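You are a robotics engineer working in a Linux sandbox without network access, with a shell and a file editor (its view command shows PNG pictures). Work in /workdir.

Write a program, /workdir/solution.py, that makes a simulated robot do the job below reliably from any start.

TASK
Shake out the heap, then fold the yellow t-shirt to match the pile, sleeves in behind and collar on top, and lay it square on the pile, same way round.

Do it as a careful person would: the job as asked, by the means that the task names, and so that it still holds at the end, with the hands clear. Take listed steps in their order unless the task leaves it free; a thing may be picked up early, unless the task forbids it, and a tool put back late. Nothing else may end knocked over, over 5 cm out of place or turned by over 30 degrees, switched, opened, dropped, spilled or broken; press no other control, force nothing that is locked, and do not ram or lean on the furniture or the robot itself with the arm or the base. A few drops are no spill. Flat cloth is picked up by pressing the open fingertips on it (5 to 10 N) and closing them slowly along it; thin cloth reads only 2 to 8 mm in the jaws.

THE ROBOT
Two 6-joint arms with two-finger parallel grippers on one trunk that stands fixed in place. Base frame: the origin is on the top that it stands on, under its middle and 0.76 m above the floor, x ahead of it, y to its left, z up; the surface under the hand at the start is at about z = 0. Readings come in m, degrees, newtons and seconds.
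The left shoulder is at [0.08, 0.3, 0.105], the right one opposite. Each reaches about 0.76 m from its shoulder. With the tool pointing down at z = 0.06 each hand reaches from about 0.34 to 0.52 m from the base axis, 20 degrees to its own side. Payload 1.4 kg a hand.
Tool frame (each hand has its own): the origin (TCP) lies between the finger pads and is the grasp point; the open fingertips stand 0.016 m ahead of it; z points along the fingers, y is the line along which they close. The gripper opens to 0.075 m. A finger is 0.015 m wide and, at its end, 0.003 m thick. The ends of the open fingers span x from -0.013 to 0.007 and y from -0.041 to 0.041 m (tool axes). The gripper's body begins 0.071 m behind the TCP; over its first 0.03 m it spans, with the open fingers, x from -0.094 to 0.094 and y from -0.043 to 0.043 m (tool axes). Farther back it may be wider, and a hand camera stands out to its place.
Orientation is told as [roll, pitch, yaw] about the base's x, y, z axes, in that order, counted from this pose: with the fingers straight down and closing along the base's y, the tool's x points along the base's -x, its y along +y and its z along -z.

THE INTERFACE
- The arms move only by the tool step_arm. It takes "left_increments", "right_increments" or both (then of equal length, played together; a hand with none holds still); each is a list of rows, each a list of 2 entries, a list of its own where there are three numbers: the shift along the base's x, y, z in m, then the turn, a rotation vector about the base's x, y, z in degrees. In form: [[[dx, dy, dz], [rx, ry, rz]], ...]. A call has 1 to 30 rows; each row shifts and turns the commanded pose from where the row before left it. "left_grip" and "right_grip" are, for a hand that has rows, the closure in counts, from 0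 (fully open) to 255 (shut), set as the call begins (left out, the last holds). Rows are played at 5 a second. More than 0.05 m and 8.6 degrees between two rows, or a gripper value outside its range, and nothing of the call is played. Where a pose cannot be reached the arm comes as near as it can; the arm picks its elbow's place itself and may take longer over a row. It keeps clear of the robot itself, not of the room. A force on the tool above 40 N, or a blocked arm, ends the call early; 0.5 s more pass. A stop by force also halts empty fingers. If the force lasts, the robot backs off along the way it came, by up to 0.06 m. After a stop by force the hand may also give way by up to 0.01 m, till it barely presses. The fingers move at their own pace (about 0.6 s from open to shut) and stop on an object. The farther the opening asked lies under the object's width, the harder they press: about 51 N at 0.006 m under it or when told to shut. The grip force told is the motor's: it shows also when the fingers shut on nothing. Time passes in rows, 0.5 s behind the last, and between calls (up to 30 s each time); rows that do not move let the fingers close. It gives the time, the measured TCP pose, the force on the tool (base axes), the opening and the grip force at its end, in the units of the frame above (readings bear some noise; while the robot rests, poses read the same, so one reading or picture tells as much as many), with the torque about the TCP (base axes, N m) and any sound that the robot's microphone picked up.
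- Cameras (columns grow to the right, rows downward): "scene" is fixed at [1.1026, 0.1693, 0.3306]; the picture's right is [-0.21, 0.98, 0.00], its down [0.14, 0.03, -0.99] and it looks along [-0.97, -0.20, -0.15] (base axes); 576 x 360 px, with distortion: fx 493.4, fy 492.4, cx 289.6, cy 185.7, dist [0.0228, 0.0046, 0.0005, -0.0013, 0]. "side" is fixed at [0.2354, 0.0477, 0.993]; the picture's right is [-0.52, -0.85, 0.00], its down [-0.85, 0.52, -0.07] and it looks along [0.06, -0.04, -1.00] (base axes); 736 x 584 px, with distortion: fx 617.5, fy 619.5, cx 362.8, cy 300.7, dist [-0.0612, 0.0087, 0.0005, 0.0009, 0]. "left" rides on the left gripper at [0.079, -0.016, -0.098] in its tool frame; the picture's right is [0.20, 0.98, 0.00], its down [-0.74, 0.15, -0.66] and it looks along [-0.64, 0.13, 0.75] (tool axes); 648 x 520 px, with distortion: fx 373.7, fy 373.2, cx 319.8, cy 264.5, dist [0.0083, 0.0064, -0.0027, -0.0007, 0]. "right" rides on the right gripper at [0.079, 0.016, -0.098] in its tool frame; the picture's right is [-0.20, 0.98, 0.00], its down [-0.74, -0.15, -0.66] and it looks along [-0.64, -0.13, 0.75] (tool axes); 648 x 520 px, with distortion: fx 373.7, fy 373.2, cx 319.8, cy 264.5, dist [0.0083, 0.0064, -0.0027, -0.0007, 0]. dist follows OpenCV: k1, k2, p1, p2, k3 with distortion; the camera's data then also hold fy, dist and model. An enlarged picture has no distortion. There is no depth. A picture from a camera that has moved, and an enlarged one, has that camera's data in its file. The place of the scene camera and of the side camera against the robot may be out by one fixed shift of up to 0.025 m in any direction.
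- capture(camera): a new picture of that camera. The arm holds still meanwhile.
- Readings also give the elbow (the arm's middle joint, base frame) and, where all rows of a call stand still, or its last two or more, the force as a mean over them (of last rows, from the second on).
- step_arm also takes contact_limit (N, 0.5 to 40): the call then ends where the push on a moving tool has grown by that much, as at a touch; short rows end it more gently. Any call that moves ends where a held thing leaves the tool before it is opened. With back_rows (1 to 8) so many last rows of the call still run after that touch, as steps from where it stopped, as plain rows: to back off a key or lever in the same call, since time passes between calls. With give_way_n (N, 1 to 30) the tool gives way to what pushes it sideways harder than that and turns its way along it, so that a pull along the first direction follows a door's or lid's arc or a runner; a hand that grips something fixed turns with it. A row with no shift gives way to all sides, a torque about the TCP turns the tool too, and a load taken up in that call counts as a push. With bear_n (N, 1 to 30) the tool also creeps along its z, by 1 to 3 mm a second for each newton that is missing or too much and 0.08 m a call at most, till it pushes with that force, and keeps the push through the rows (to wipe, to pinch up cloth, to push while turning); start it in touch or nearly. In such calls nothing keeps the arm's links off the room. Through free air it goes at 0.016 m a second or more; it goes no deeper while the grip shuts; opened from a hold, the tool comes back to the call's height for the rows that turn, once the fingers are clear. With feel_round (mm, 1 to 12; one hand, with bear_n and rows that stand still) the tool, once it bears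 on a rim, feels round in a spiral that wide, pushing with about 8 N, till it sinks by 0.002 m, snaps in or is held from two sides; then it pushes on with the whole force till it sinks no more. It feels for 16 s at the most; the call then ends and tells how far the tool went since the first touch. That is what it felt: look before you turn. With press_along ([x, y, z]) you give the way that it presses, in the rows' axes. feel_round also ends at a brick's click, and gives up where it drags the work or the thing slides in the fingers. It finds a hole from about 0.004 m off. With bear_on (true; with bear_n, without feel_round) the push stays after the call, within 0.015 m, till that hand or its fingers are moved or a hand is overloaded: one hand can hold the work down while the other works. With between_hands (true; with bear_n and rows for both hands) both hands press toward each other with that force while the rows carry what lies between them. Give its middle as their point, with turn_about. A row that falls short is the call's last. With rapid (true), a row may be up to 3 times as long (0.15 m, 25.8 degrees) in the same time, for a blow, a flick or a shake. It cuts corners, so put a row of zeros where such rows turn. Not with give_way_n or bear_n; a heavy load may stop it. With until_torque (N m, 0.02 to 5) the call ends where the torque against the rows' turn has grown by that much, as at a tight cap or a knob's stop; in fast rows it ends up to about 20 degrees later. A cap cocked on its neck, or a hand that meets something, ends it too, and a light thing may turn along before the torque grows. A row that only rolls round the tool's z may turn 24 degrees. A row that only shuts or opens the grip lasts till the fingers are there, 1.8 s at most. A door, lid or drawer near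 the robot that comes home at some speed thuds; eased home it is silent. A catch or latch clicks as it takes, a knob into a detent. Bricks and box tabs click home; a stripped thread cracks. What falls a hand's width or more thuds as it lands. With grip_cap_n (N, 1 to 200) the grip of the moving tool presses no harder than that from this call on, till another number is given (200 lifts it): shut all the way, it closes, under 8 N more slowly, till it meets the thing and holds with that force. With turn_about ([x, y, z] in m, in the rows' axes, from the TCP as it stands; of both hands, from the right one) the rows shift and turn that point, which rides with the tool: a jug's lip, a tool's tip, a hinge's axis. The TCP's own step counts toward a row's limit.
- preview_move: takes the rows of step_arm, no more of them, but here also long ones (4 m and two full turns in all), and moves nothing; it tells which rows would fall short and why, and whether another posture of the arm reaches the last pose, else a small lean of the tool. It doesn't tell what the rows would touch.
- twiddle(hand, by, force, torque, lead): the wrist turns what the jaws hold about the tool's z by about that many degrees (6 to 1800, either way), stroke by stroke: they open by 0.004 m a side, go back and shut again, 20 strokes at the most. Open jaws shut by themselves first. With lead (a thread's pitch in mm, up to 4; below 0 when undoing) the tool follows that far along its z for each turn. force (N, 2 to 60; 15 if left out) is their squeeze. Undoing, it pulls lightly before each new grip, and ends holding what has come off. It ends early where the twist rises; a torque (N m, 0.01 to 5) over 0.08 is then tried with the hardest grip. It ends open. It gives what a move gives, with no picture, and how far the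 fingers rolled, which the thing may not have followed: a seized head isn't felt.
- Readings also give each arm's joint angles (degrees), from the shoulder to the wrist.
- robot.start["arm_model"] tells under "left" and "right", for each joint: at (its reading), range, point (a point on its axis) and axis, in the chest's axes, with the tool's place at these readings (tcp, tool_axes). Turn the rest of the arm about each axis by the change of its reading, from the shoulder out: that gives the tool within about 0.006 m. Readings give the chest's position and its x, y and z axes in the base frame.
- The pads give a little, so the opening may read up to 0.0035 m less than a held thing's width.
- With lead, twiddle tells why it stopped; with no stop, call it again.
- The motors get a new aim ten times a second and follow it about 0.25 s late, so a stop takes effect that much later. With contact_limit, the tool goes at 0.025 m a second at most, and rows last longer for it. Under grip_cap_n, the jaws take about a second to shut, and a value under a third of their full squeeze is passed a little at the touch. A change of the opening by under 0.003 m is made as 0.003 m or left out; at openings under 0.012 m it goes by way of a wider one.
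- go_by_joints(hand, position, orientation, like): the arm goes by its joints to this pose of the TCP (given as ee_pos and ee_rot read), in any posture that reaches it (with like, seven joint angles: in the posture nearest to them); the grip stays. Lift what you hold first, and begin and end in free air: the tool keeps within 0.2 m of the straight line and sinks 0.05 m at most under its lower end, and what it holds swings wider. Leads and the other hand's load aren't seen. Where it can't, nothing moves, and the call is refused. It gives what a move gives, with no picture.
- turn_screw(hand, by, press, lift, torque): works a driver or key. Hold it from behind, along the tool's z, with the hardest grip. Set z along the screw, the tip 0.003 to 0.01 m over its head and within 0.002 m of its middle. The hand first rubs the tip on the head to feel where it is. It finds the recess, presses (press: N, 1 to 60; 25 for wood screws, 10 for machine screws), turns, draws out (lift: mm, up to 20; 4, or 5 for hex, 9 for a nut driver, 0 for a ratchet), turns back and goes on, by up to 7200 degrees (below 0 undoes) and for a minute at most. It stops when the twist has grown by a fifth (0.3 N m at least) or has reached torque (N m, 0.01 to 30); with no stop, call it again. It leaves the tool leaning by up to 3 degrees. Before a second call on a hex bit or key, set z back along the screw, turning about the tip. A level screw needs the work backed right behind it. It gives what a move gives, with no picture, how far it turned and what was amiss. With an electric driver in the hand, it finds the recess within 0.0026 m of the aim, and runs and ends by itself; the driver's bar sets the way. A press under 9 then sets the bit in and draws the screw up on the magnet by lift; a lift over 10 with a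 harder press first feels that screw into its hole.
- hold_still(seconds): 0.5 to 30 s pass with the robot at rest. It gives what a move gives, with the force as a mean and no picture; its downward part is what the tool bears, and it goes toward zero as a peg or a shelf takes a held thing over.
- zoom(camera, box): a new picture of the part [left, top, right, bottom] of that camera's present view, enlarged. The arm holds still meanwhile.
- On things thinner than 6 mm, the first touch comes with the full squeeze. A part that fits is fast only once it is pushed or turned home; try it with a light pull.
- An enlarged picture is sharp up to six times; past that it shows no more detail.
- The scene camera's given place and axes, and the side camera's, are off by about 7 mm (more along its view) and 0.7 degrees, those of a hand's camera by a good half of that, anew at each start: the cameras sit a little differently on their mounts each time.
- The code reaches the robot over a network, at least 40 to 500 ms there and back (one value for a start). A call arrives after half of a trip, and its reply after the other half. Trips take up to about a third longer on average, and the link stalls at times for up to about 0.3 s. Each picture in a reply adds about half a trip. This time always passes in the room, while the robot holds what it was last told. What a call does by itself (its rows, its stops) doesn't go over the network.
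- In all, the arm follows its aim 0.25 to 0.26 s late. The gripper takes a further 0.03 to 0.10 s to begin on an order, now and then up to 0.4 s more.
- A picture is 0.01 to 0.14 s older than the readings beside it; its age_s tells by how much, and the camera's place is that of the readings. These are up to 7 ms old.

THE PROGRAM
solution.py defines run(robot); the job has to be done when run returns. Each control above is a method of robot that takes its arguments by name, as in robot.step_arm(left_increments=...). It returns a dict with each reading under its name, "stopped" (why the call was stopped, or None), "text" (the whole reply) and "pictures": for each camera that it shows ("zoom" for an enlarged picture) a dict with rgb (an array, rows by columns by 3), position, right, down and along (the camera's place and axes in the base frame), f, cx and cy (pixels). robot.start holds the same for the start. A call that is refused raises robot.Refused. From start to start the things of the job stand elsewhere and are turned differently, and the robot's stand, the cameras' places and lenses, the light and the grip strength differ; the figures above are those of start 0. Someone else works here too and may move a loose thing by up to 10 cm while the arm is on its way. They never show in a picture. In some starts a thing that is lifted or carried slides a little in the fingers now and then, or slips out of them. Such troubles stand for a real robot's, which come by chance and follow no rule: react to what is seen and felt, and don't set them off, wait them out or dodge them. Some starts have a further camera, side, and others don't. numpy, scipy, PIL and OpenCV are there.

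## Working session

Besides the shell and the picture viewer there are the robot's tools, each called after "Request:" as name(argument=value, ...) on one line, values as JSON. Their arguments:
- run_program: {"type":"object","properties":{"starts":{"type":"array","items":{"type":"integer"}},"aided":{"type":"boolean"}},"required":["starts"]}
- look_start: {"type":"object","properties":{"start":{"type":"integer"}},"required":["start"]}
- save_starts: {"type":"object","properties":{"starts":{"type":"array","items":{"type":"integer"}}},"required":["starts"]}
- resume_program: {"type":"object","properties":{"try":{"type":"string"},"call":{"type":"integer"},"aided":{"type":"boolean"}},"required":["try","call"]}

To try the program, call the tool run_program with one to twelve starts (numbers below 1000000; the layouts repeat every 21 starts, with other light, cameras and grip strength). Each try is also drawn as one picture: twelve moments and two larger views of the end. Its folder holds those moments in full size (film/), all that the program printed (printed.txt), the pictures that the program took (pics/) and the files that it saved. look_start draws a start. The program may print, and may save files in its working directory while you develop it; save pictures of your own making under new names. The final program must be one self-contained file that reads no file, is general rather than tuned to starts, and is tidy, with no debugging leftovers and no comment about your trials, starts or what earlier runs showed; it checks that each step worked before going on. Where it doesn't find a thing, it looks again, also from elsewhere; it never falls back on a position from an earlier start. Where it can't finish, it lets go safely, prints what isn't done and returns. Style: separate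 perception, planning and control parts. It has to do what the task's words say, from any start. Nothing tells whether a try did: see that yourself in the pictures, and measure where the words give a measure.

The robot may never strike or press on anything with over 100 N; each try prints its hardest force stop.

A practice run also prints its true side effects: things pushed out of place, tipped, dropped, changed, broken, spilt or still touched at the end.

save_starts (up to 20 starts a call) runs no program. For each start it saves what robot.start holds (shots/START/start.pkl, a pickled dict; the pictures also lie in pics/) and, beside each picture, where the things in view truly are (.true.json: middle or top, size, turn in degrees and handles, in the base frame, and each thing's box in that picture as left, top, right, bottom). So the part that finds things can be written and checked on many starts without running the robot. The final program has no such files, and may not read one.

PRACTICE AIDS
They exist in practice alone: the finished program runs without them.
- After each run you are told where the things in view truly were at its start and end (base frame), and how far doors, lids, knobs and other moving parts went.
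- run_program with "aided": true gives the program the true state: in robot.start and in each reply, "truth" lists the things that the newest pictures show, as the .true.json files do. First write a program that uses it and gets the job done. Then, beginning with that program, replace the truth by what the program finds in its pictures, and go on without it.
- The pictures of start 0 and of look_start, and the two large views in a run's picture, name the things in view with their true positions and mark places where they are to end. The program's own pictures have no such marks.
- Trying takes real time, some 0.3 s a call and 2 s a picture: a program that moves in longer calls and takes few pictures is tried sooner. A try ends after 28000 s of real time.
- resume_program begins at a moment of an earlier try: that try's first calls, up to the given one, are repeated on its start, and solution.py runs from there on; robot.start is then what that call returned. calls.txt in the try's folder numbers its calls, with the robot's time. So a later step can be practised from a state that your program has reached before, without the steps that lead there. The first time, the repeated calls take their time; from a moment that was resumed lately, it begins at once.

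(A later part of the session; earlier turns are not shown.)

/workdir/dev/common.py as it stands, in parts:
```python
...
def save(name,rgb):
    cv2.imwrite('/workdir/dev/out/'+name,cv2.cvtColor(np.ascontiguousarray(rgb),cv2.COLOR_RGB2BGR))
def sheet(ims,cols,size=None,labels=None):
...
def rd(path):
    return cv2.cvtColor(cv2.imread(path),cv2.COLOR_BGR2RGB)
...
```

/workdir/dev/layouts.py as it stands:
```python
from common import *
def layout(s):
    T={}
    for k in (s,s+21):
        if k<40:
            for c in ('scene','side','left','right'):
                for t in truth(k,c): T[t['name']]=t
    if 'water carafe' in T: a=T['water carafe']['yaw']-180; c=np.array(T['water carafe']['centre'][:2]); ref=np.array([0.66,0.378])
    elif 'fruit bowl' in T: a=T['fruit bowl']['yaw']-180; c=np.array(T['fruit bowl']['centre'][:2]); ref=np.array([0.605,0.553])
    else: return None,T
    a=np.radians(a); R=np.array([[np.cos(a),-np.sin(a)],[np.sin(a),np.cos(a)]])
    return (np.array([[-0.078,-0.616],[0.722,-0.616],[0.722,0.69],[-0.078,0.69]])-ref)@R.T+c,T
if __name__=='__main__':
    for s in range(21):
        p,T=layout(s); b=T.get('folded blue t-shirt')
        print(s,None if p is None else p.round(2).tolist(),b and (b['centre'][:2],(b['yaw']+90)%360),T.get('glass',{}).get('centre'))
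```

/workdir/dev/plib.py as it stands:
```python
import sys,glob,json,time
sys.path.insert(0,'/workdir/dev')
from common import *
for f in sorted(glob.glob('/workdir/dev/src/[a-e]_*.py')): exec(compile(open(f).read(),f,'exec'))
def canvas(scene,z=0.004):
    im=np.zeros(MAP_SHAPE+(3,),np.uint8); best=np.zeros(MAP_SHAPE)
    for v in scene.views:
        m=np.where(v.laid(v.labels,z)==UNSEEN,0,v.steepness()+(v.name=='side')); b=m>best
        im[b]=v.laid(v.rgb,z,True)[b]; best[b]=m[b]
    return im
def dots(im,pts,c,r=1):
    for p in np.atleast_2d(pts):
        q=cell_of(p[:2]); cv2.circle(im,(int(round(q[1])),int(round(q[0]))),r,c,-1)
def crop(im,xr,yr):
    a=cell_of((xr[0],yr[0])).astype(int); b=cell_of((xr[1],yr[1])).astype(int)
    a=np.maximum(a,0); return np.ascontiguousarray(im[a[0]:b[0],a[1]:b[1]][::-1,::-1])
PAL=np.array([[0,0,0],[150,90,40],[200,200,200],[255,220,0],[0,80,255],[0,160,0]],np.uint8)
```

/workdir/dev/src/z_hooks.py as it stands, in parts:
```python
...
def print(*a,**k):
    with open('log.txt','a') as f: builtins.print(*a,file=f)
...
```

View /workdir/dev/out/m.png

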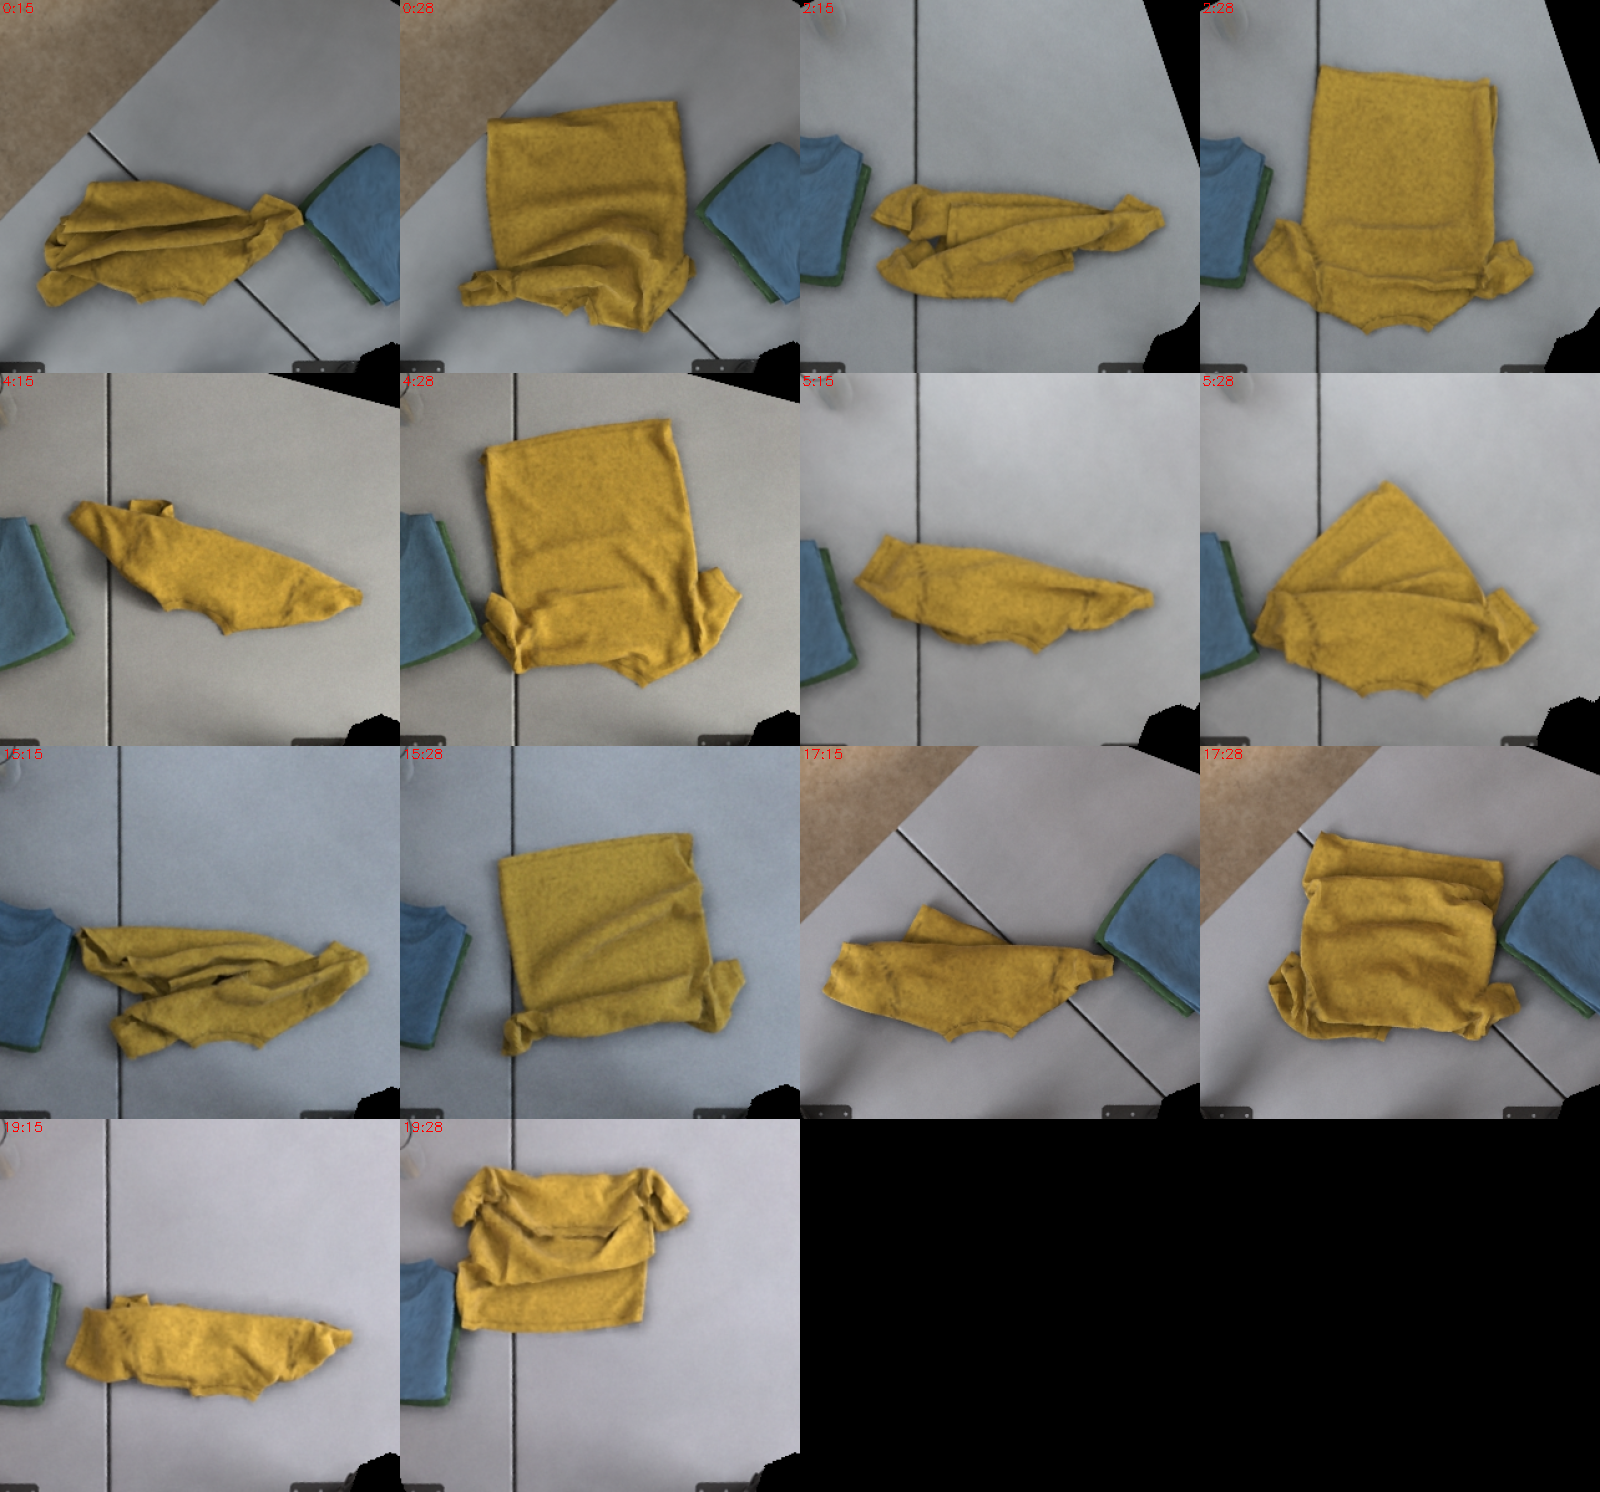

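View /workdir/runs/009_start2/film.png

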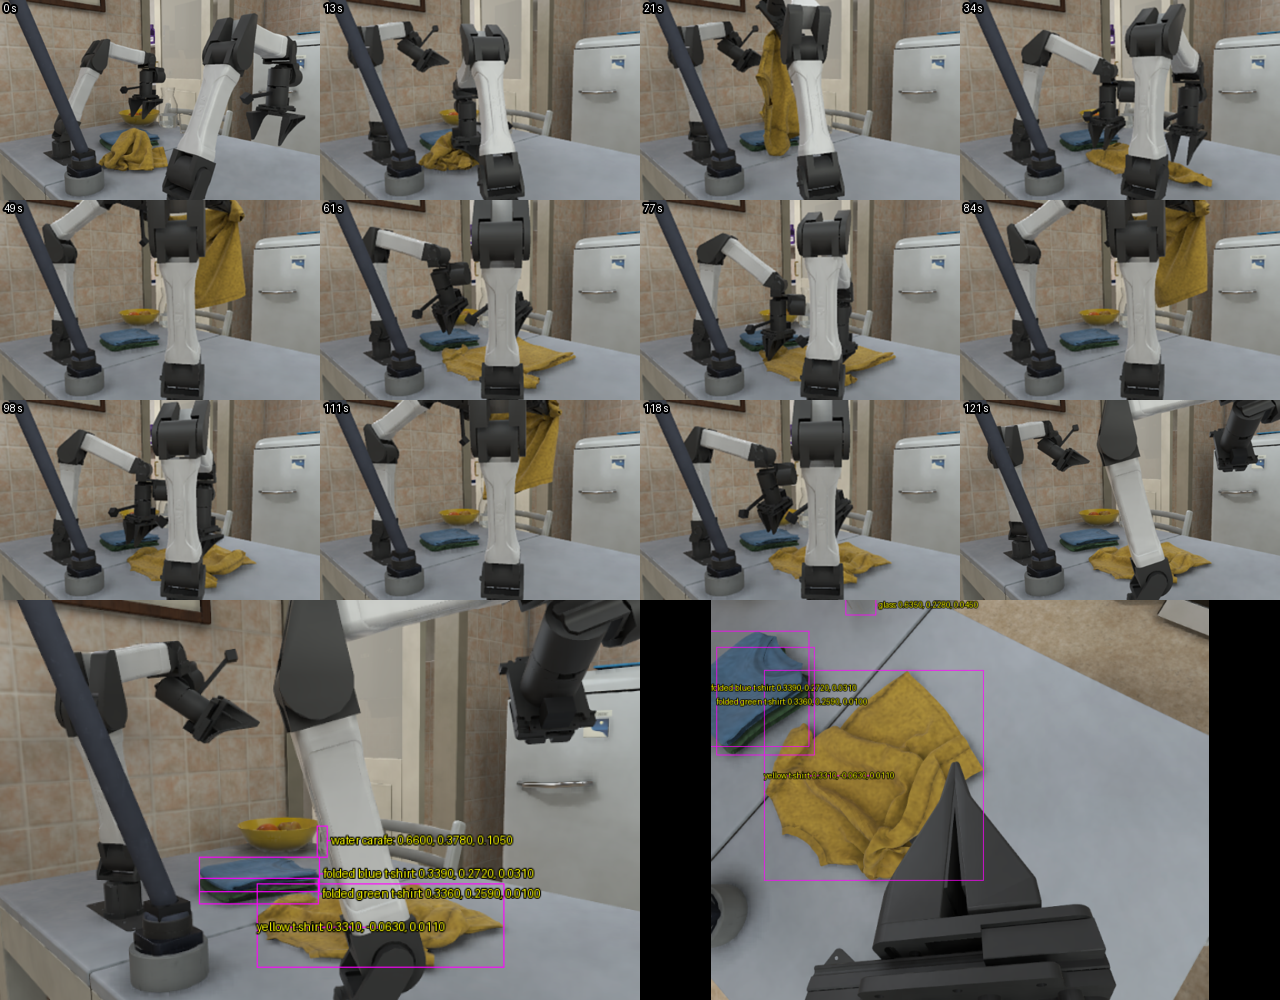

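```bash
cd /workdir/runs/009_start2; ls . film pics | head -80; cat calls.txt | head -40 | cut -c1-150
```

```text
.:
calls.txt
film
film.png
log.txt
map_004.png
map_015.png
map_028.png
map_041.png
map_054.png
pics
printed.txt
solution.py

film:
00_0s.png
01_13s.png
02_21s.png
03_34s.png
04_49s.png
05_61s.png
06_77s.png
07_84s.png
08_98s.png
09_111s.png
10_118s.png
11_121s.png

pics:
000_left.json
000_left.png
000_right.json
000_right.png
000_scene.json
000_scene.png
000_side.json
000_side.png
002_side.json
002_side.png
003_left.json
003_left.png
004_right.json
004_right.png
007_right.json
007_right.png
019_side.json
019_side.png
022_left.json
022_left.png
023_right.json
023_right.png
036_side.json
036_side.png
039_left.json
039_left.png
040_right.json
040_right.png
053_side.json
053_side.png
056_left.json
056_left.png
057_right.json
057_right.png
070_side.json
070_side.png
071_scene.json
071_scene.png
1 2.2 s step_arm
2 2.4 s capture
3 2.7 s capture
4 3.0 s capture
5 7.6 s step_arm
6 7.7 s capture
7 8.7 s step_arm
8 10.3 s step_arm
9 12.9 s step_arm
10 13.8 s step_arm
11 20.6 s step_arm
12 24.2 s step_arm
13 26.2 s step_arm
14 29.8 s step_arm
15 29.9 s capture
16 33.6 s step_arm
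17 33.8 s capture
18 34.1 s capture
19 35.0 s step_arm
20 36.5 s step_arm
21 42.5 s step_arm
22 43.3 s step_arm
23 47.0 s step_arm
24 49.3 s step_arm
25 54.1 s step_arm
26 60.8 s step_arm
27 63.5 s step_arm
28 63.6 s capture
29 68.3 s step_arm
30 68.5 s capture
31 68.7 s capture
32 69.7 s step_arm
33 71.1 s step_arm
34 77.2 s step_arm
35 78.0 s step_arm
36 81.7 s step_arm
37 83.9 s step_arm
38 88.8 s step_arm
39 90.8 s step_arm
40 93.3 s step_arm
```

```bash
cd /workdir/dev; cat > t5.py <<'E'
from common import *
import sys,glob
ims=[];lab=[]
for s,k in eval(sys.argv[1]):
    f=sorted(glob.glob(f'../runs/{sys.argv[2]}_start{s}/map_*.png'))[k]
    x0,x1,y0,y1=eval(sys.argv[3])
    im=rd(f)[int((x0+0.1)/0.002):int((x1+0.1)/0.002),int((y0+0.7)/0.002):int((y1+0.7)/0.002)][::-1,::-1]
    W=int(sys.argv[4]); ims.append(cv2.resize(im,(W,int(W*im.shape[0]/im.shape[1])),interpolation=cv2.INTER_CUBIC)); lab.append(f'{s}:{int(f[-7:-4])}')
save('m.png',sheet(ims,1600//W,labels=lab))
E
python3 t5.py "[(6,1),(10,1),(23,1),(25,1),(20,1),(19,1),(6,3),(6,4),(20,3),(20,4),(5,3),(2,3)]" 009 "(0.13,0.55,-0.34,0.28)" 500
```

```text
(no output)
```

View /workdir/dev/out/m.png

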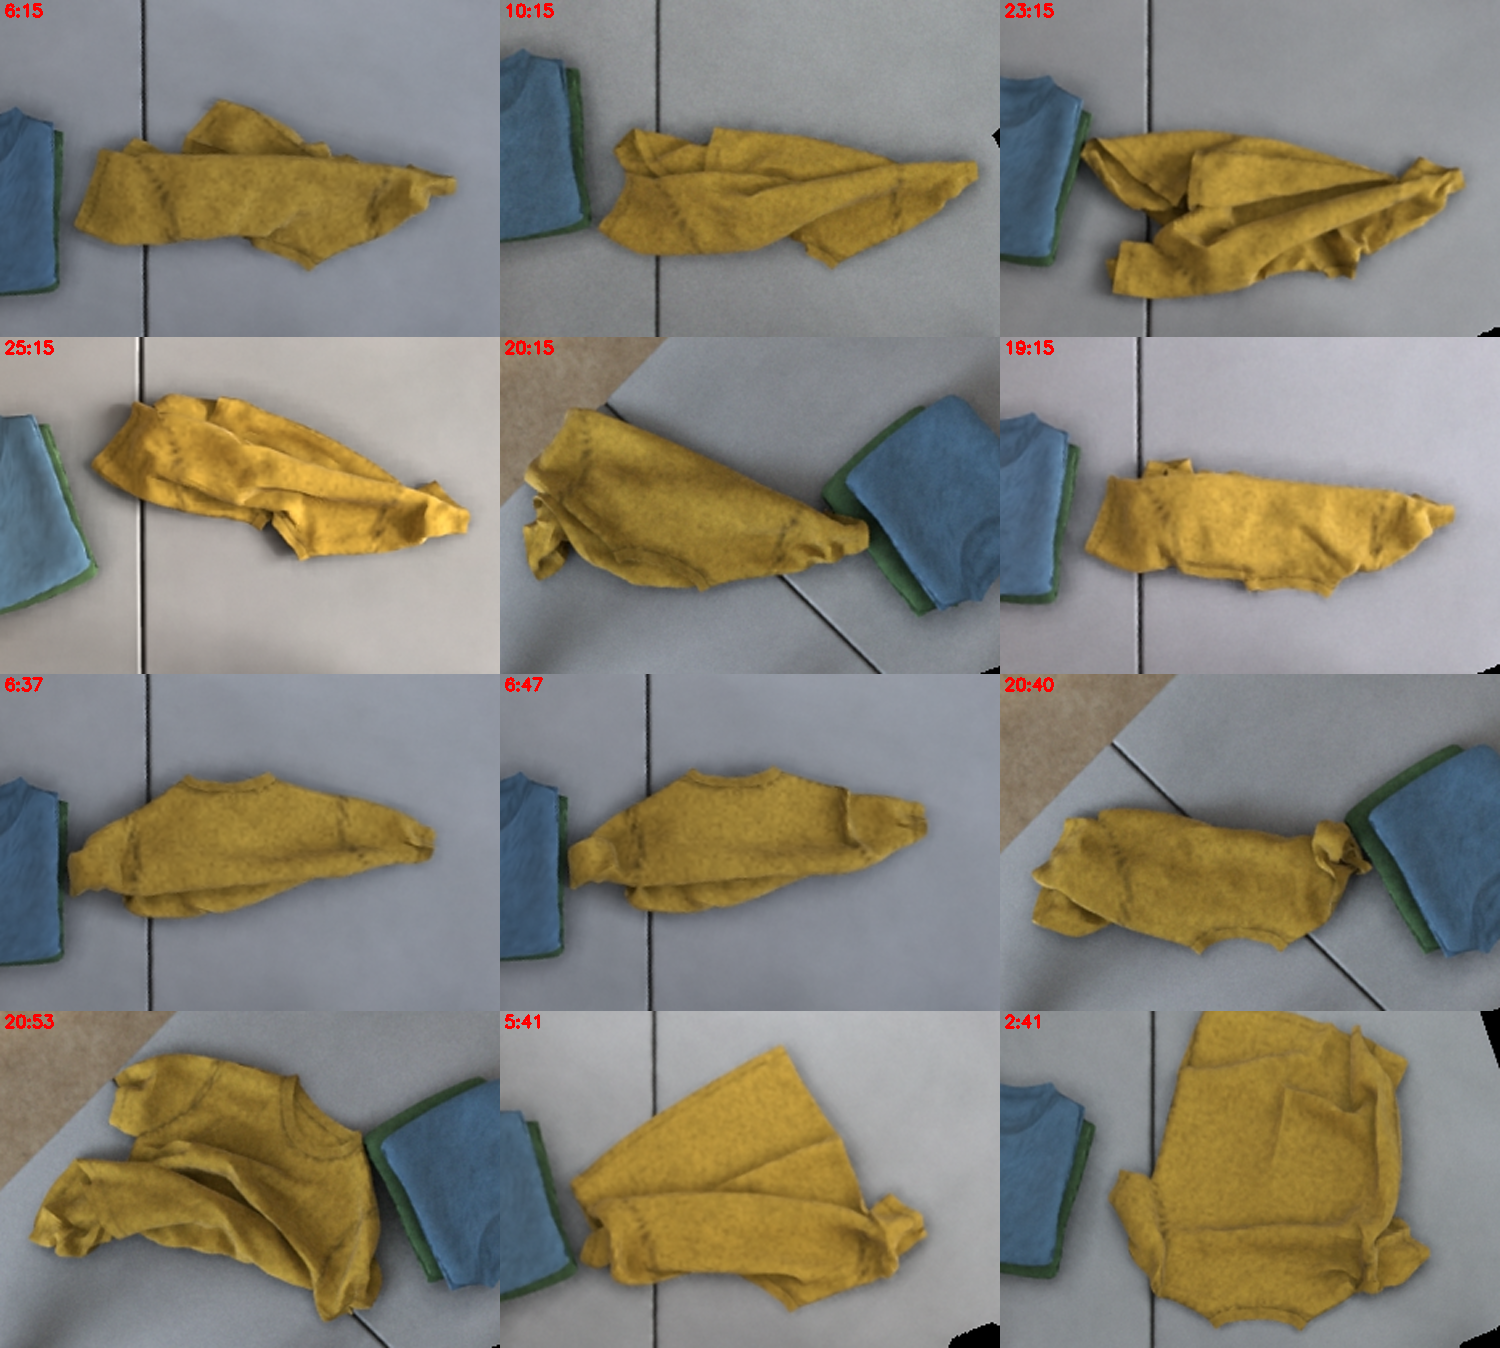

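```bash
cd /workdir/runs; sed -n '/LOOK 37/,$p' 009_start6/log.txt | cut -c1-330 | head -22; echo; sed -n '/LOOK 40/,$p' 009_start20/log.txt | cut -c1-330| head -24; grep -h -E "##|STOP" 009_start*/log.txt | cut -c1-420 | grep -v "^.*l1[26] .0.3[56]" | head -30
```

```text
    LOOK 37 views 1 area 0.0494 centre [0.335, -0.019] shift [0.005, -0.004] TRUTH c [0.328, -0.007, 0.018] top 0.05 open 0.35 neck [0.411, -0.01, 0.023]
    find_collar [([0.419,-0.004],-178.2),3.0189,0.0183]
    find_flat [([0.425,-0.004],-178.3),0.3226,[0.5135,0.3095],0.0]
    roomiest ([0.61,0.0],-180.0)
    plan_shake ([],({'left': [0.351,0.124,0.0,5.483,0.0,0.0],'right': [0.377,-0.146,0.0,5.483,0.0,0.0]},'->',{'left': [0.554,0.128,0.012,0.0,14.0,0.0],'right': [0.554,-0.128,0.012,0.0,14.0,0.0]}))
[38] hover   t=93.8 w=781 |l11 [0.356,0.122,0.051] [-1,0,6] F[2,-1,2] g0.04 |r11 [0.376,-0.146,0.05] [0,0,5] F[3,1,2] g0.04  
[39] pic left
    offset_seen [[0.012,0.002],0.0015]
[40] pic right
    offset_seen [[0.004,-0.002],0.0005]
[41] pinch   t=96.0 w=790 |l1 [0.36,0.125,0.01] [0,0,6] F[-5,2,0] g0.04 |r1 [0.379,-0.149,0.011] [0,0,6] F[1,2,2] g0.04  
[42] pinch   t=97.6 w=805 |l4 [0.36,0.124,0.004] [0,0,6] F[1,-2,5] g0.04 |r4 [0.379,-0.149,0.004] [0,0,6] F[1,2,4] g0.04  
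[43] pinch   t=99.6 w=828 |l3 [0.361,0.123,0.001] [0,0,5] F[3,-2,8] g0.0 |r3 [0.38,-0.147,0.003] [1,0,6] F[4,1,6] g0.0031  
[44] pinch   t=100.6 w=838 |l1 [0.353,0.127,0.009] [1,2,5] F[0,-1,-2] g0.0 |r1 [0.376,-0.148,0.013] [0,1,6] F[0,0,-2] g0.0031  
[45] release t=102.8 w=855 |l6 [0.36,0.127,0.109] [0,0,6] F[-8,3,-4] g0.0259 |r6 [0.38,-0.151,0.109] [0,1,6] F[-5,-2,-3] g0.0259  
[46] park    t=105.6 w=859 |l9 [0.353,0.292,0.344] [-7,55,131] F[0,1,2] g0.0 |r9 [0.357,-0.296,0.339] [7,55,-131] F[0,3,-2] g0.0  
[47] pic side
    LOOK 47 views 1 area 0.0493 centre [0.343, -0.019] shift [0.011, -0.004] TRUTH c [0.33, -0.01, 0.016] top 0.047 open 0.35 neck [0.411, -0.017, 0.02]
Not done: the t-shirt would not lie flat
[48] pic scene
END {'yellow t-shirt': {'name': 'yellow t-shirt', 'centre': [0.33, -0.01, 0.016], 'corners': [[0.338, -0.248, 0.004], [0.376, -0.25, 0.003], [0.327, 0.186, 0.015], [0.279, 0.186, 0.014]], 'top_z': 0.047, 'own_corners': [[0.364, 0.002, 0.007], [0.347, 0.05, 0.002], [0.322, 0.182, 0.006], [0.382, -0.24, 0.007]], 'lies_open': 0.35,

    LOOK 40 views 1 area 0.0520 centre [0.293, 0.039] shift [-0.006, -0.006] TRUTH c [0.301, 0.022, 0.015] top 0.048 open 0.36 neck [0.226, -0.025, 0.002]
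    find_collar [([0.206,-0.018],2.0),3.303,0.0064]
    find_flat [([0.205,-0.018],1.9),0.3202,[0.8514,0.0238],0.0009]
    roomiest ([0.13,0.05],-15.0)
    plan_shake ([],({'left': [0.243,0.176,0.0,12.412,0.0,0.0],'right': [0.317,-0.162,0.0,12.412,0.0,0.0]},'->',{'left': [0.245,0.191,0.012,-15.0,4.0,0.0],'right': [0.159,-0.129,0.012,-15.0,22.0,0.0]}))
[41] hover   t=99.8 w=951 |l13 [0.244,0.173,0.048] [0,0,13] F[3,-2,2] g0.04 |r13 [0.318,-0.16,0.055] [0,0,12] F[2,1,1] g0.04  
[42] pic left
    offset_seen [[0.0,-0.014],0.0007]
[43] pic right
    offset_seen [[0.006,0.008],0.0017]
[44] pinch   t=101.8 w=958 |l1 [0.241,0.164,0.015] [0,0,12] F[-1,1,2] g0.04 |r1 [0.321,-0.156,0.019] [0,0,12] F[0,0,8] g0.04  
[45] pinch   t=103.5 w=970 |l4 [0.241,0.164,0.004] [0,0,12] F[0,1,2] g0.04 |r4 [0.321,-0.156,0.019] [0,0,13] F[2,0,8] g0.04  
[46] pinch   t=109.7 w=1018 |l3 [0.244,0.16,0.003] [-1,-1,12] F[1,0,9] g0.0027 |r3 [0.323,-0.161,0.004] [-1,0,13] F[1,-1,8] g0.0023  
[47] pinch   t=110.6 w=1026 |l1 [0.24,0.162,0.016] [0,0,12] F[-2,3,-2] g0.0025 |r1 [0.321,-0.161,0.013] [-2,1,13] F[5,2,-2] g0.0023  
[48] carry   t=114.6 w=1052 |l16 [0.502,0.123,0.475] [-3,-83,-12] F[-4,2,-6] g0.0025 |r16 [0.418,-0.189,0.48] [-2,-84,-11] F[-2,-2,-6] g0.0022  
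[49] shake   t=117.0 w=1068 |l8 [0.495,0.127,0.493] [-2,-86,-13] F[-2,0,0] g0.0023 |r8 [0.414,-0.194,0.493] [11,-85,-24] F[-2,-2,-1] g0.0022  
[50] carry   t=121.2 w=1091 |l17 [0.256,0.186,0.004] [0,-4,-15] F[4,-2,2] g0.0023 |r17 [0.17,-0.124,0.01] [0,-23,-14] F[3,0,9] g0.0022  
[51] release t=123.5 w=1103 |l6 [0.269,0.179,0.096] [1,-3,-15] F[-5,3,-3] g0.0254 |r6 [0.18,-0.101,0.096] [-1,-22,-14] F[-2,-3,-4] g0.0263  
[52] park    t=126.6 w=1109 |l11 [0.358,0.295,0.337] [-7,56,132] F[0,-4,-4] g0.0 |r11 [0.349,-0.294,0.336] [6,56,-131] F[0,2,-4] g0.0  
[53] pic side
    LOOK 53 views 1 area 0.0837 centre [0.339, -0.006] shift [-0.004, -0.008] TRUTH c [0.321, 0.005, 0.011] top 0.043 open 0.57 neck [0.422, -0.129, 0.003]
Not done: the t-shirt would not lie flat
[54] pic scene
END {'yellow t-shirt': {'name': 'yellow t-shirt', 'centre': [0.321, 0.005, 0.011], 'corners': [[0.269, 0.232, 0.009], [0.181, -0.184, 0.02], [0.392, -0.172, 0.022], [0.47, 0.118, 0.011]], 'top_z': 0.043, 'own_corners': [[0.285, 0.227, 0.002], [0.306, 0.089, 0.001], [0.181, -0.184, 0.02], [0.464, 0.111, 0.001]], 'lies_open': 0.57
```

```bash
cd /workdir/runs; for s in 0 4 5 15 17 19; do echo "== $s"; sed -n '/LOOK 15/,/LOOK 28/p' 009_start$s/log.txt | grep -E "pinch|carry|shake |release" | cut -c1-170 | sed -n '3p;5,8p'; done
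```

```text
== 0
[20] pinch   t=43.0 w=367 |l4 [0.232,0.158,0.008] [0,0,9] F[-1,0,4] g0.04 |r4 [0.269,-0.12,0.003] [0,0,9] F[-1,1,3] g0.0398  
[22] pinch   t=50.5 w=510 |l1 [0.229,0.157,0.02] [-1,0,9] F[-3,1,-2] g0.0042 |r1 [0.268,-0.121,0.012] [0,1,10] F[0,0,-1] g0.0039  
[23] carry   t=54.4 w=587 |l15 [0.464,0.071,0.475] [2,-84,-13] F[2,-2,0] g0.0039 |r15 [0.409,-0.176,0.48] [-2,-84,-9] F[3,2,6] g0.0036  
[24] shake   t=57.0 w=622 |l8 [0.458,0.075,0.486] [-6,-86,-5] F[-3,3,-4] g0.0039 |r8 [0.402,-0.181,0.49] [17,-85,-28] F[0,0,-2] g0.0036  
[25] carry   t=61.7 w=670 |l19 [0.214,0.118,0.009] [0,-22,-13] F[4,-4,0] g0.0039 |r19 [0.167,-0.12,0.011] [0,-22,-11] F[2,-1,4] g0.0036  
== 4
[20] pinch   t=35.4 w=309 |l4 [0.398,0.071,0.006] [0,0,-18] F[1,0,4] g0.0399 |r4 [0.3,-0.208,0.003] [0,0,-18] F[0,1,6] g0.0399  
[22] pinch   t=42.1 w=417 |l1 [0.396,0.067,0.013] [-1,0,-18] F[-8,5,0] g0.0033 |r1 [0.299,-0.206,0.013] [0,1,-18] F[0,1,-2] g0.0033  
[23] carry   t=45.7 w=458 |l15 [0.406,0.099,0.473] [4,-83,-1] F[3,-3,4] g0.0033 |r15 [0.421,-0.194,0.477] [-1,-84,4] F[-2,0,-7] g0.0033  
[24] shake   t=47.9 w=483 |l8 [0.405,0.101,0.479] [-4,-84,7] F[-1,1,-1] g0.0033 |r8 [0.415,-0.198,0.494] [8,-86,-5] F[1,-2,0] g0.0033  
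[25] carry   t=52.4 w=532 |l20 [0.217,0.084,0.014] [0,-22,3] F[2,-3,2] g0.0033 |r20 [0.242,-0.196,0.005] [0,-5,4] F[-1,0,5] g0.0033  
== 5
[20] pinch   t=36.5 w=320 |l4 [0.32,0.115,0.009] [0,0,-1] F[0,-1,4] g0.0399 |r4 [0.316,-0.225,0.003] [0,0,-1] F[0,1,2] g0.0399  
[22] pinch   t=39.3 w=363 |l1 [0.321,0.115,0.018] [0,0,-1] F[-1,0,-1] g0.0043 |r1 [0.313,-0.224,0.015] [0,1,-1] F[-1,0,-3] g0.0029  
[23] carry   t=42.6 w=404 |l13 [0.402,0.137,0.477] [8,-83,-5] F[-1,2,-3] g0.0043 |r13 [0.421,-0.194,0.478] [-3,-84,5] F[2,0,4] g0.0027  
[24] shake   t=44.9 w=433 |l8 [0.399,0.141,0.485] [2,-84,1] F[0,-2,5] g0.0043 |r8 [0.414,-0.196,0.489] [4,-86,-1] F[-1,0,2] g0.0027  
[25] carry   t=49.4 w=486 |l19 [0.223,0.122,0.015] [0,-23,4] F[2,-2,3] g0.0041 |r19 [0.242,-0.199,0.008] [0,-4,3] F[1,0,2] g0.0027  
== 15
[20] pinch   t=35.1 w=278 |l4 [0.217,0.086,0.004] [0,0,12] F[1,0,5] g0.04 |r4 [0.294,-0.235,0.002] [0,0,12] F[0,-1,2] g0.04  
[22] pinch   t=41.9 w=390 |l1 [0.217,0.086,0.015] [0,0,12] F[0,0,-2] g0.0034 |r1 [0.291,-0.236,0.013] [0,1,12] F[0,1,-2] g0.0036  
[23] carry   t=45.3 w=433 |l14 [0.383,0.114,0.479] [4,-84,2] F[-1,3,-6] g0.0034 |r14 [0.419,-0.203,0.476] [-2,-84,8] F[-2,0,-7] g0.0036  
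[24] shake   t=47.5 w=464 |l8 [0.384,0.117,0.484] [-2,-84,8] F[0,1,0] g0.0034 |r8 [0.415,-0.2,0.482] [0,-85,6] F[0,-1,-1] g0.0036  
[25] carry   t=52.1 w=510 |l20 [0.207,0.088,0.012] [0,-22,6] F[2,-1,1] g0.0034 |r20 [0.246,-0.226,0.013] [0,2,6] F[-2,-1,-1] g0.0035  
== 17
[20] pinch   t=34.8 w=311 |l4 [0.257,0.152,0.006] [0,0,6] F[1,0,5] g0.04 |r4 [0.295,-0.154,0.002] [0,0,6] F[1,1,4] g0.04  
[22] pinch   t=38.0 w=366 |l1 [0.255,0.153,0.019] [0,1,6] F[0,-1,-2] g0.0019 |r1 [0.293,-0.153,0.014] [0,1,6] F[0,0,-2] g0.0038  
[23] carry   t=41.2 w=402 |l13 [0.428,0.108,0.478] [5,-84,-7] F[-2,3,-6] g0.0019 |r13 [0.414,-0.176,0.478] [-5,-83,2] F[-1,-1,-5] g0.0038  
[24] shake   t=43.4 w=429 |l8 [0.43,0.112,0.489] [-6,-85,4] F[-1,0,-1] g0.0019 |r8 [0.407,-0.181,0.488] [4,-85,-7] F[0,-1,0] g0.0038  
[25] carry   t=48.0 w=480 |l20 [0.229,0.115,0.008] [0,-22,-3] F[5,-3,1] g0.0019 |r20 [0.221,-0.163,0.008] [-1,-21,-2] F[3,1,0] g0.0038  
== 19
[20] pinch   t=36.4 w=330 |l4 [0.281,0.052,0.009] [0,0,1] F[0,0,3] g0.0398 |r4 [0.284,-0.22,0.003] [0,0,2] F[0,0,3] g0.04  
[22] pinch   t=43.3 w=454 |l1 [0.28,0.05,0.014] [0,1,1] F[0,1,-1] g0.004 |r1 [0.281,-0.219,0.014] [0,1,2] F[0,0,-3] g0.0035  
[23] carry   t=46.9 w=494 |l14 [0.389,0.124,0.479] [7,-84,-6] F[2,0,3] g0.0037 |r14 [0.396,-0.124,0.481] [-2,-85,2] F[2,2,5] g0.0035  
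[24] shake   t=49.1 w=521 |l8 [0.389,0.129,0.49] [-1,-85,2] F[1,-2,5] g0.0037 |r8 [0.392,-0.127,0.49] [8,-86,-8] F[0,-1,-1] g0.0035  
[25] carry   t=52.8 w=581 |l15 [0.561,0.118,0.012] [0,-20,0] F[-10,4,0] g0.0037 |r15 [0.559,-0.121,0.012] [0,-19,1] F[-14,-4,-1] g0.0035  
```

```bash
cd /workdir/dev; cat > t6.py <<'E'
from plib import *
from layouts import layout
for n in range(21):
    tp,T=layout(n); b=T.get('folded blue t-shirt'); y=T['yellow t-shirt']
    print(n,'heap',y['centre'][:2],'pile',b and (b['centre'][:2],b['yaw']),'table',None if tp is None else np.round(tp,2).tolist(),{k[:5]:v['centre'][:2] for k,v in T.items() if k in('glass','water carafe')})
E
python3 t6.py
```

```text
0 heap [0.313, 0.003] pile ([0.313, -0.337], 136.0) table [[-0.03, 0.63], [-0.59, 0.07], [0.33, -0.86], [0.9, -0.29]] {'glass': [0.074, -0.478], 'water': [0.154, -0.593]}
1 heap [0.291, -0.066] pile ([0.344, -0.373], 142.0) table [[-0.03, 0.56], [-0.59, -0.0], [0.33, -0.93], [0.9, -0.36]] {'glass': [0.082, -0.536], 'water': [0.154, -0.663]}
2 heap [0.205, 0.066] pile ([0.339, 0.272], -100.0) table [[-0.08, -0.62], [0.72, -0.62], [0.72, 0.69], [-0.08, 0.69]] {'glass': [0.635, 0.228], 'water': [0.66, 0.378]}
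3 heap [0.361, -0.055] pile ([0.418, -0.363], 121.0) table [[0.04, 0.56], [-0.52, -0.0], [0.4, -0.93], [0.97, -0.36]] {'glass': [0.146, -0.525], 'water': [0.225, -0.663]}
4 heap [0.204, 0.036] pile ([0.324, 0.264], -67.0) table [[-0.08, -0.62], [0.72, -0.62], [0.72, 0.69], [-0.08, 0.69]] {'glass': [0.616, 0.263], 'water': [0.66, 0.378]}
5 heap [0.229, 0.043] pile ([0.299, 0.301], -70.0) table [[-0.08, -0.62], [0.72, -0.62], [0.72, 0.69], [-0.08, 0.69]] {'water': [0.66, 0.378], 'glass': [0.657, 0.221]}
6 heap [0.198, 0.059] pile ([0.307, 0.287], -88.0) table [[-0.08, -0.62], [0.72, -0.62], [0.72, 0.69], [-0.08, 0.69]] {'glass': [0.631, 0.273], 'water': [0.66, 0.378]}
7 heap [0.203, -0.036] pile ([0.342, -0.329], 128.0) table [[-0.03, 0.63], [-0.59, 0.07], [0.33, -0.86], [0.9, -0.29]] {'water': [0.154, -0.593], 'glass': [0.074, -0.514]}
8 heap [0.425, 0.108] pile ([0.713, -0.03], 169.0) table [[-0.22, 0.38], [-0.22, -0.42], [1.09, -0.42], [1.09, 0.38]] {'glass': [0.66, -0.348], 'water': [0.778, -0.36]}
9 heap [0.233, 0.053] pile ([0.35, 0.301], -72.0) table [[-0.08, -0.62], [0.72, -0.62], [0.72, 0.69], [-0.08, 0.69]] {'glass': [0.648, 0.258], 'water': [0.66, 0.378]}
10 heap [0.165, 0.072] pile ([0.356, 0.271], -80.0) table [[-0.08, -0.62], [0.72, -0.62], [0.72, 0.69], [-0.08, 0.69]] {'water': [0.66, 0.378], 'glass': [0.665, 0.228]}
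11 heap [0.292, 0.046] pile ([0.325, -0.281], 149.0) table [[-0.03, 0.63], [-0.59, 0.07], [0.33, -0.86], [0.9, -0.29]] {'water': [0.154, -0.593], 'glass': [0.058, -0.492]}
12 heap [0.287, -0.062] pile ([0.325, -0.364], 166.0) table [[-0.03, 0.56], [-0.59, -0.0], [0.33, -0.93], [0.9, -0.36]] {'glass': [0.075, -0.583], 'water': [0.154, -0.663]}
13 heap [0.249, 0.01] pile ([0.309, -0.342], 131.0) table [[-0.1, 0.63], [-0.66, 0.07], [0.26, -0.86], [0.83, -0.29]] {'glass': [0.016, -0.448], 'water': [0.083, -0.593]}
14 heap [0.453, 0.13] pile None table [[-0.22, 0.38], [-0.22, -0.42], [1.09, -0.42], [1.09, 0.38]] {'glass': [0.645, -0.332], 'water': [0.778, -0.36]}
15 heap [0.224, 0.02] pile ([0.319, 0.272], -105.0) table [[-0.08, -0.62], [0.72, -0.62], [0.72, 0.69], [-0.08, 0.69]] {'glass': [0.64, 0.277], 'water': [0.66, 0.378]}
16 heap [0.364, 0.028] pile ([0.427, -0.306], 155.0) table [[0.04, 0.63], [-0.52, 0.07], [0.4, -0.86], [0.97, -0.29]] {'glass': [0.166, -0.472], 'water': [0.225, -0.593]}
17 heap [0.336, 0.003] pile ([0.359, -0.322], 149.0) table None {'glass': [0.164, -0.49]}
18 heap [0.346, -0.015] pile ([0.426, -0.307], 126.0) table [[0.04, 0.63], [-0.52, 0.07], [0.4, -0.86], [0.97, -0.29]] {'glass': [0.142, -0.511], 'water': [0.225, -0.593]}
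19 heap [0.228, 0.044] pile ([0.338, 0.268], -95.0) table [[-0.08, -0.62], [0.72, -0.62], [0.72, 0.69], [-0.08, 0.69]] {'glass': [0.609, 0.256], 'water': [0.66, 0.378]}
20 heap [0.235, -0.056] pile ([0.325, -0.264], 134.0) table [[-0.03, 0.63], [-0.59, 0.07], [0.33, -0.86], [0.9, -0.29]] {'glass': [0.087, -0.5], 'water': [0.154, -0.593]}
```

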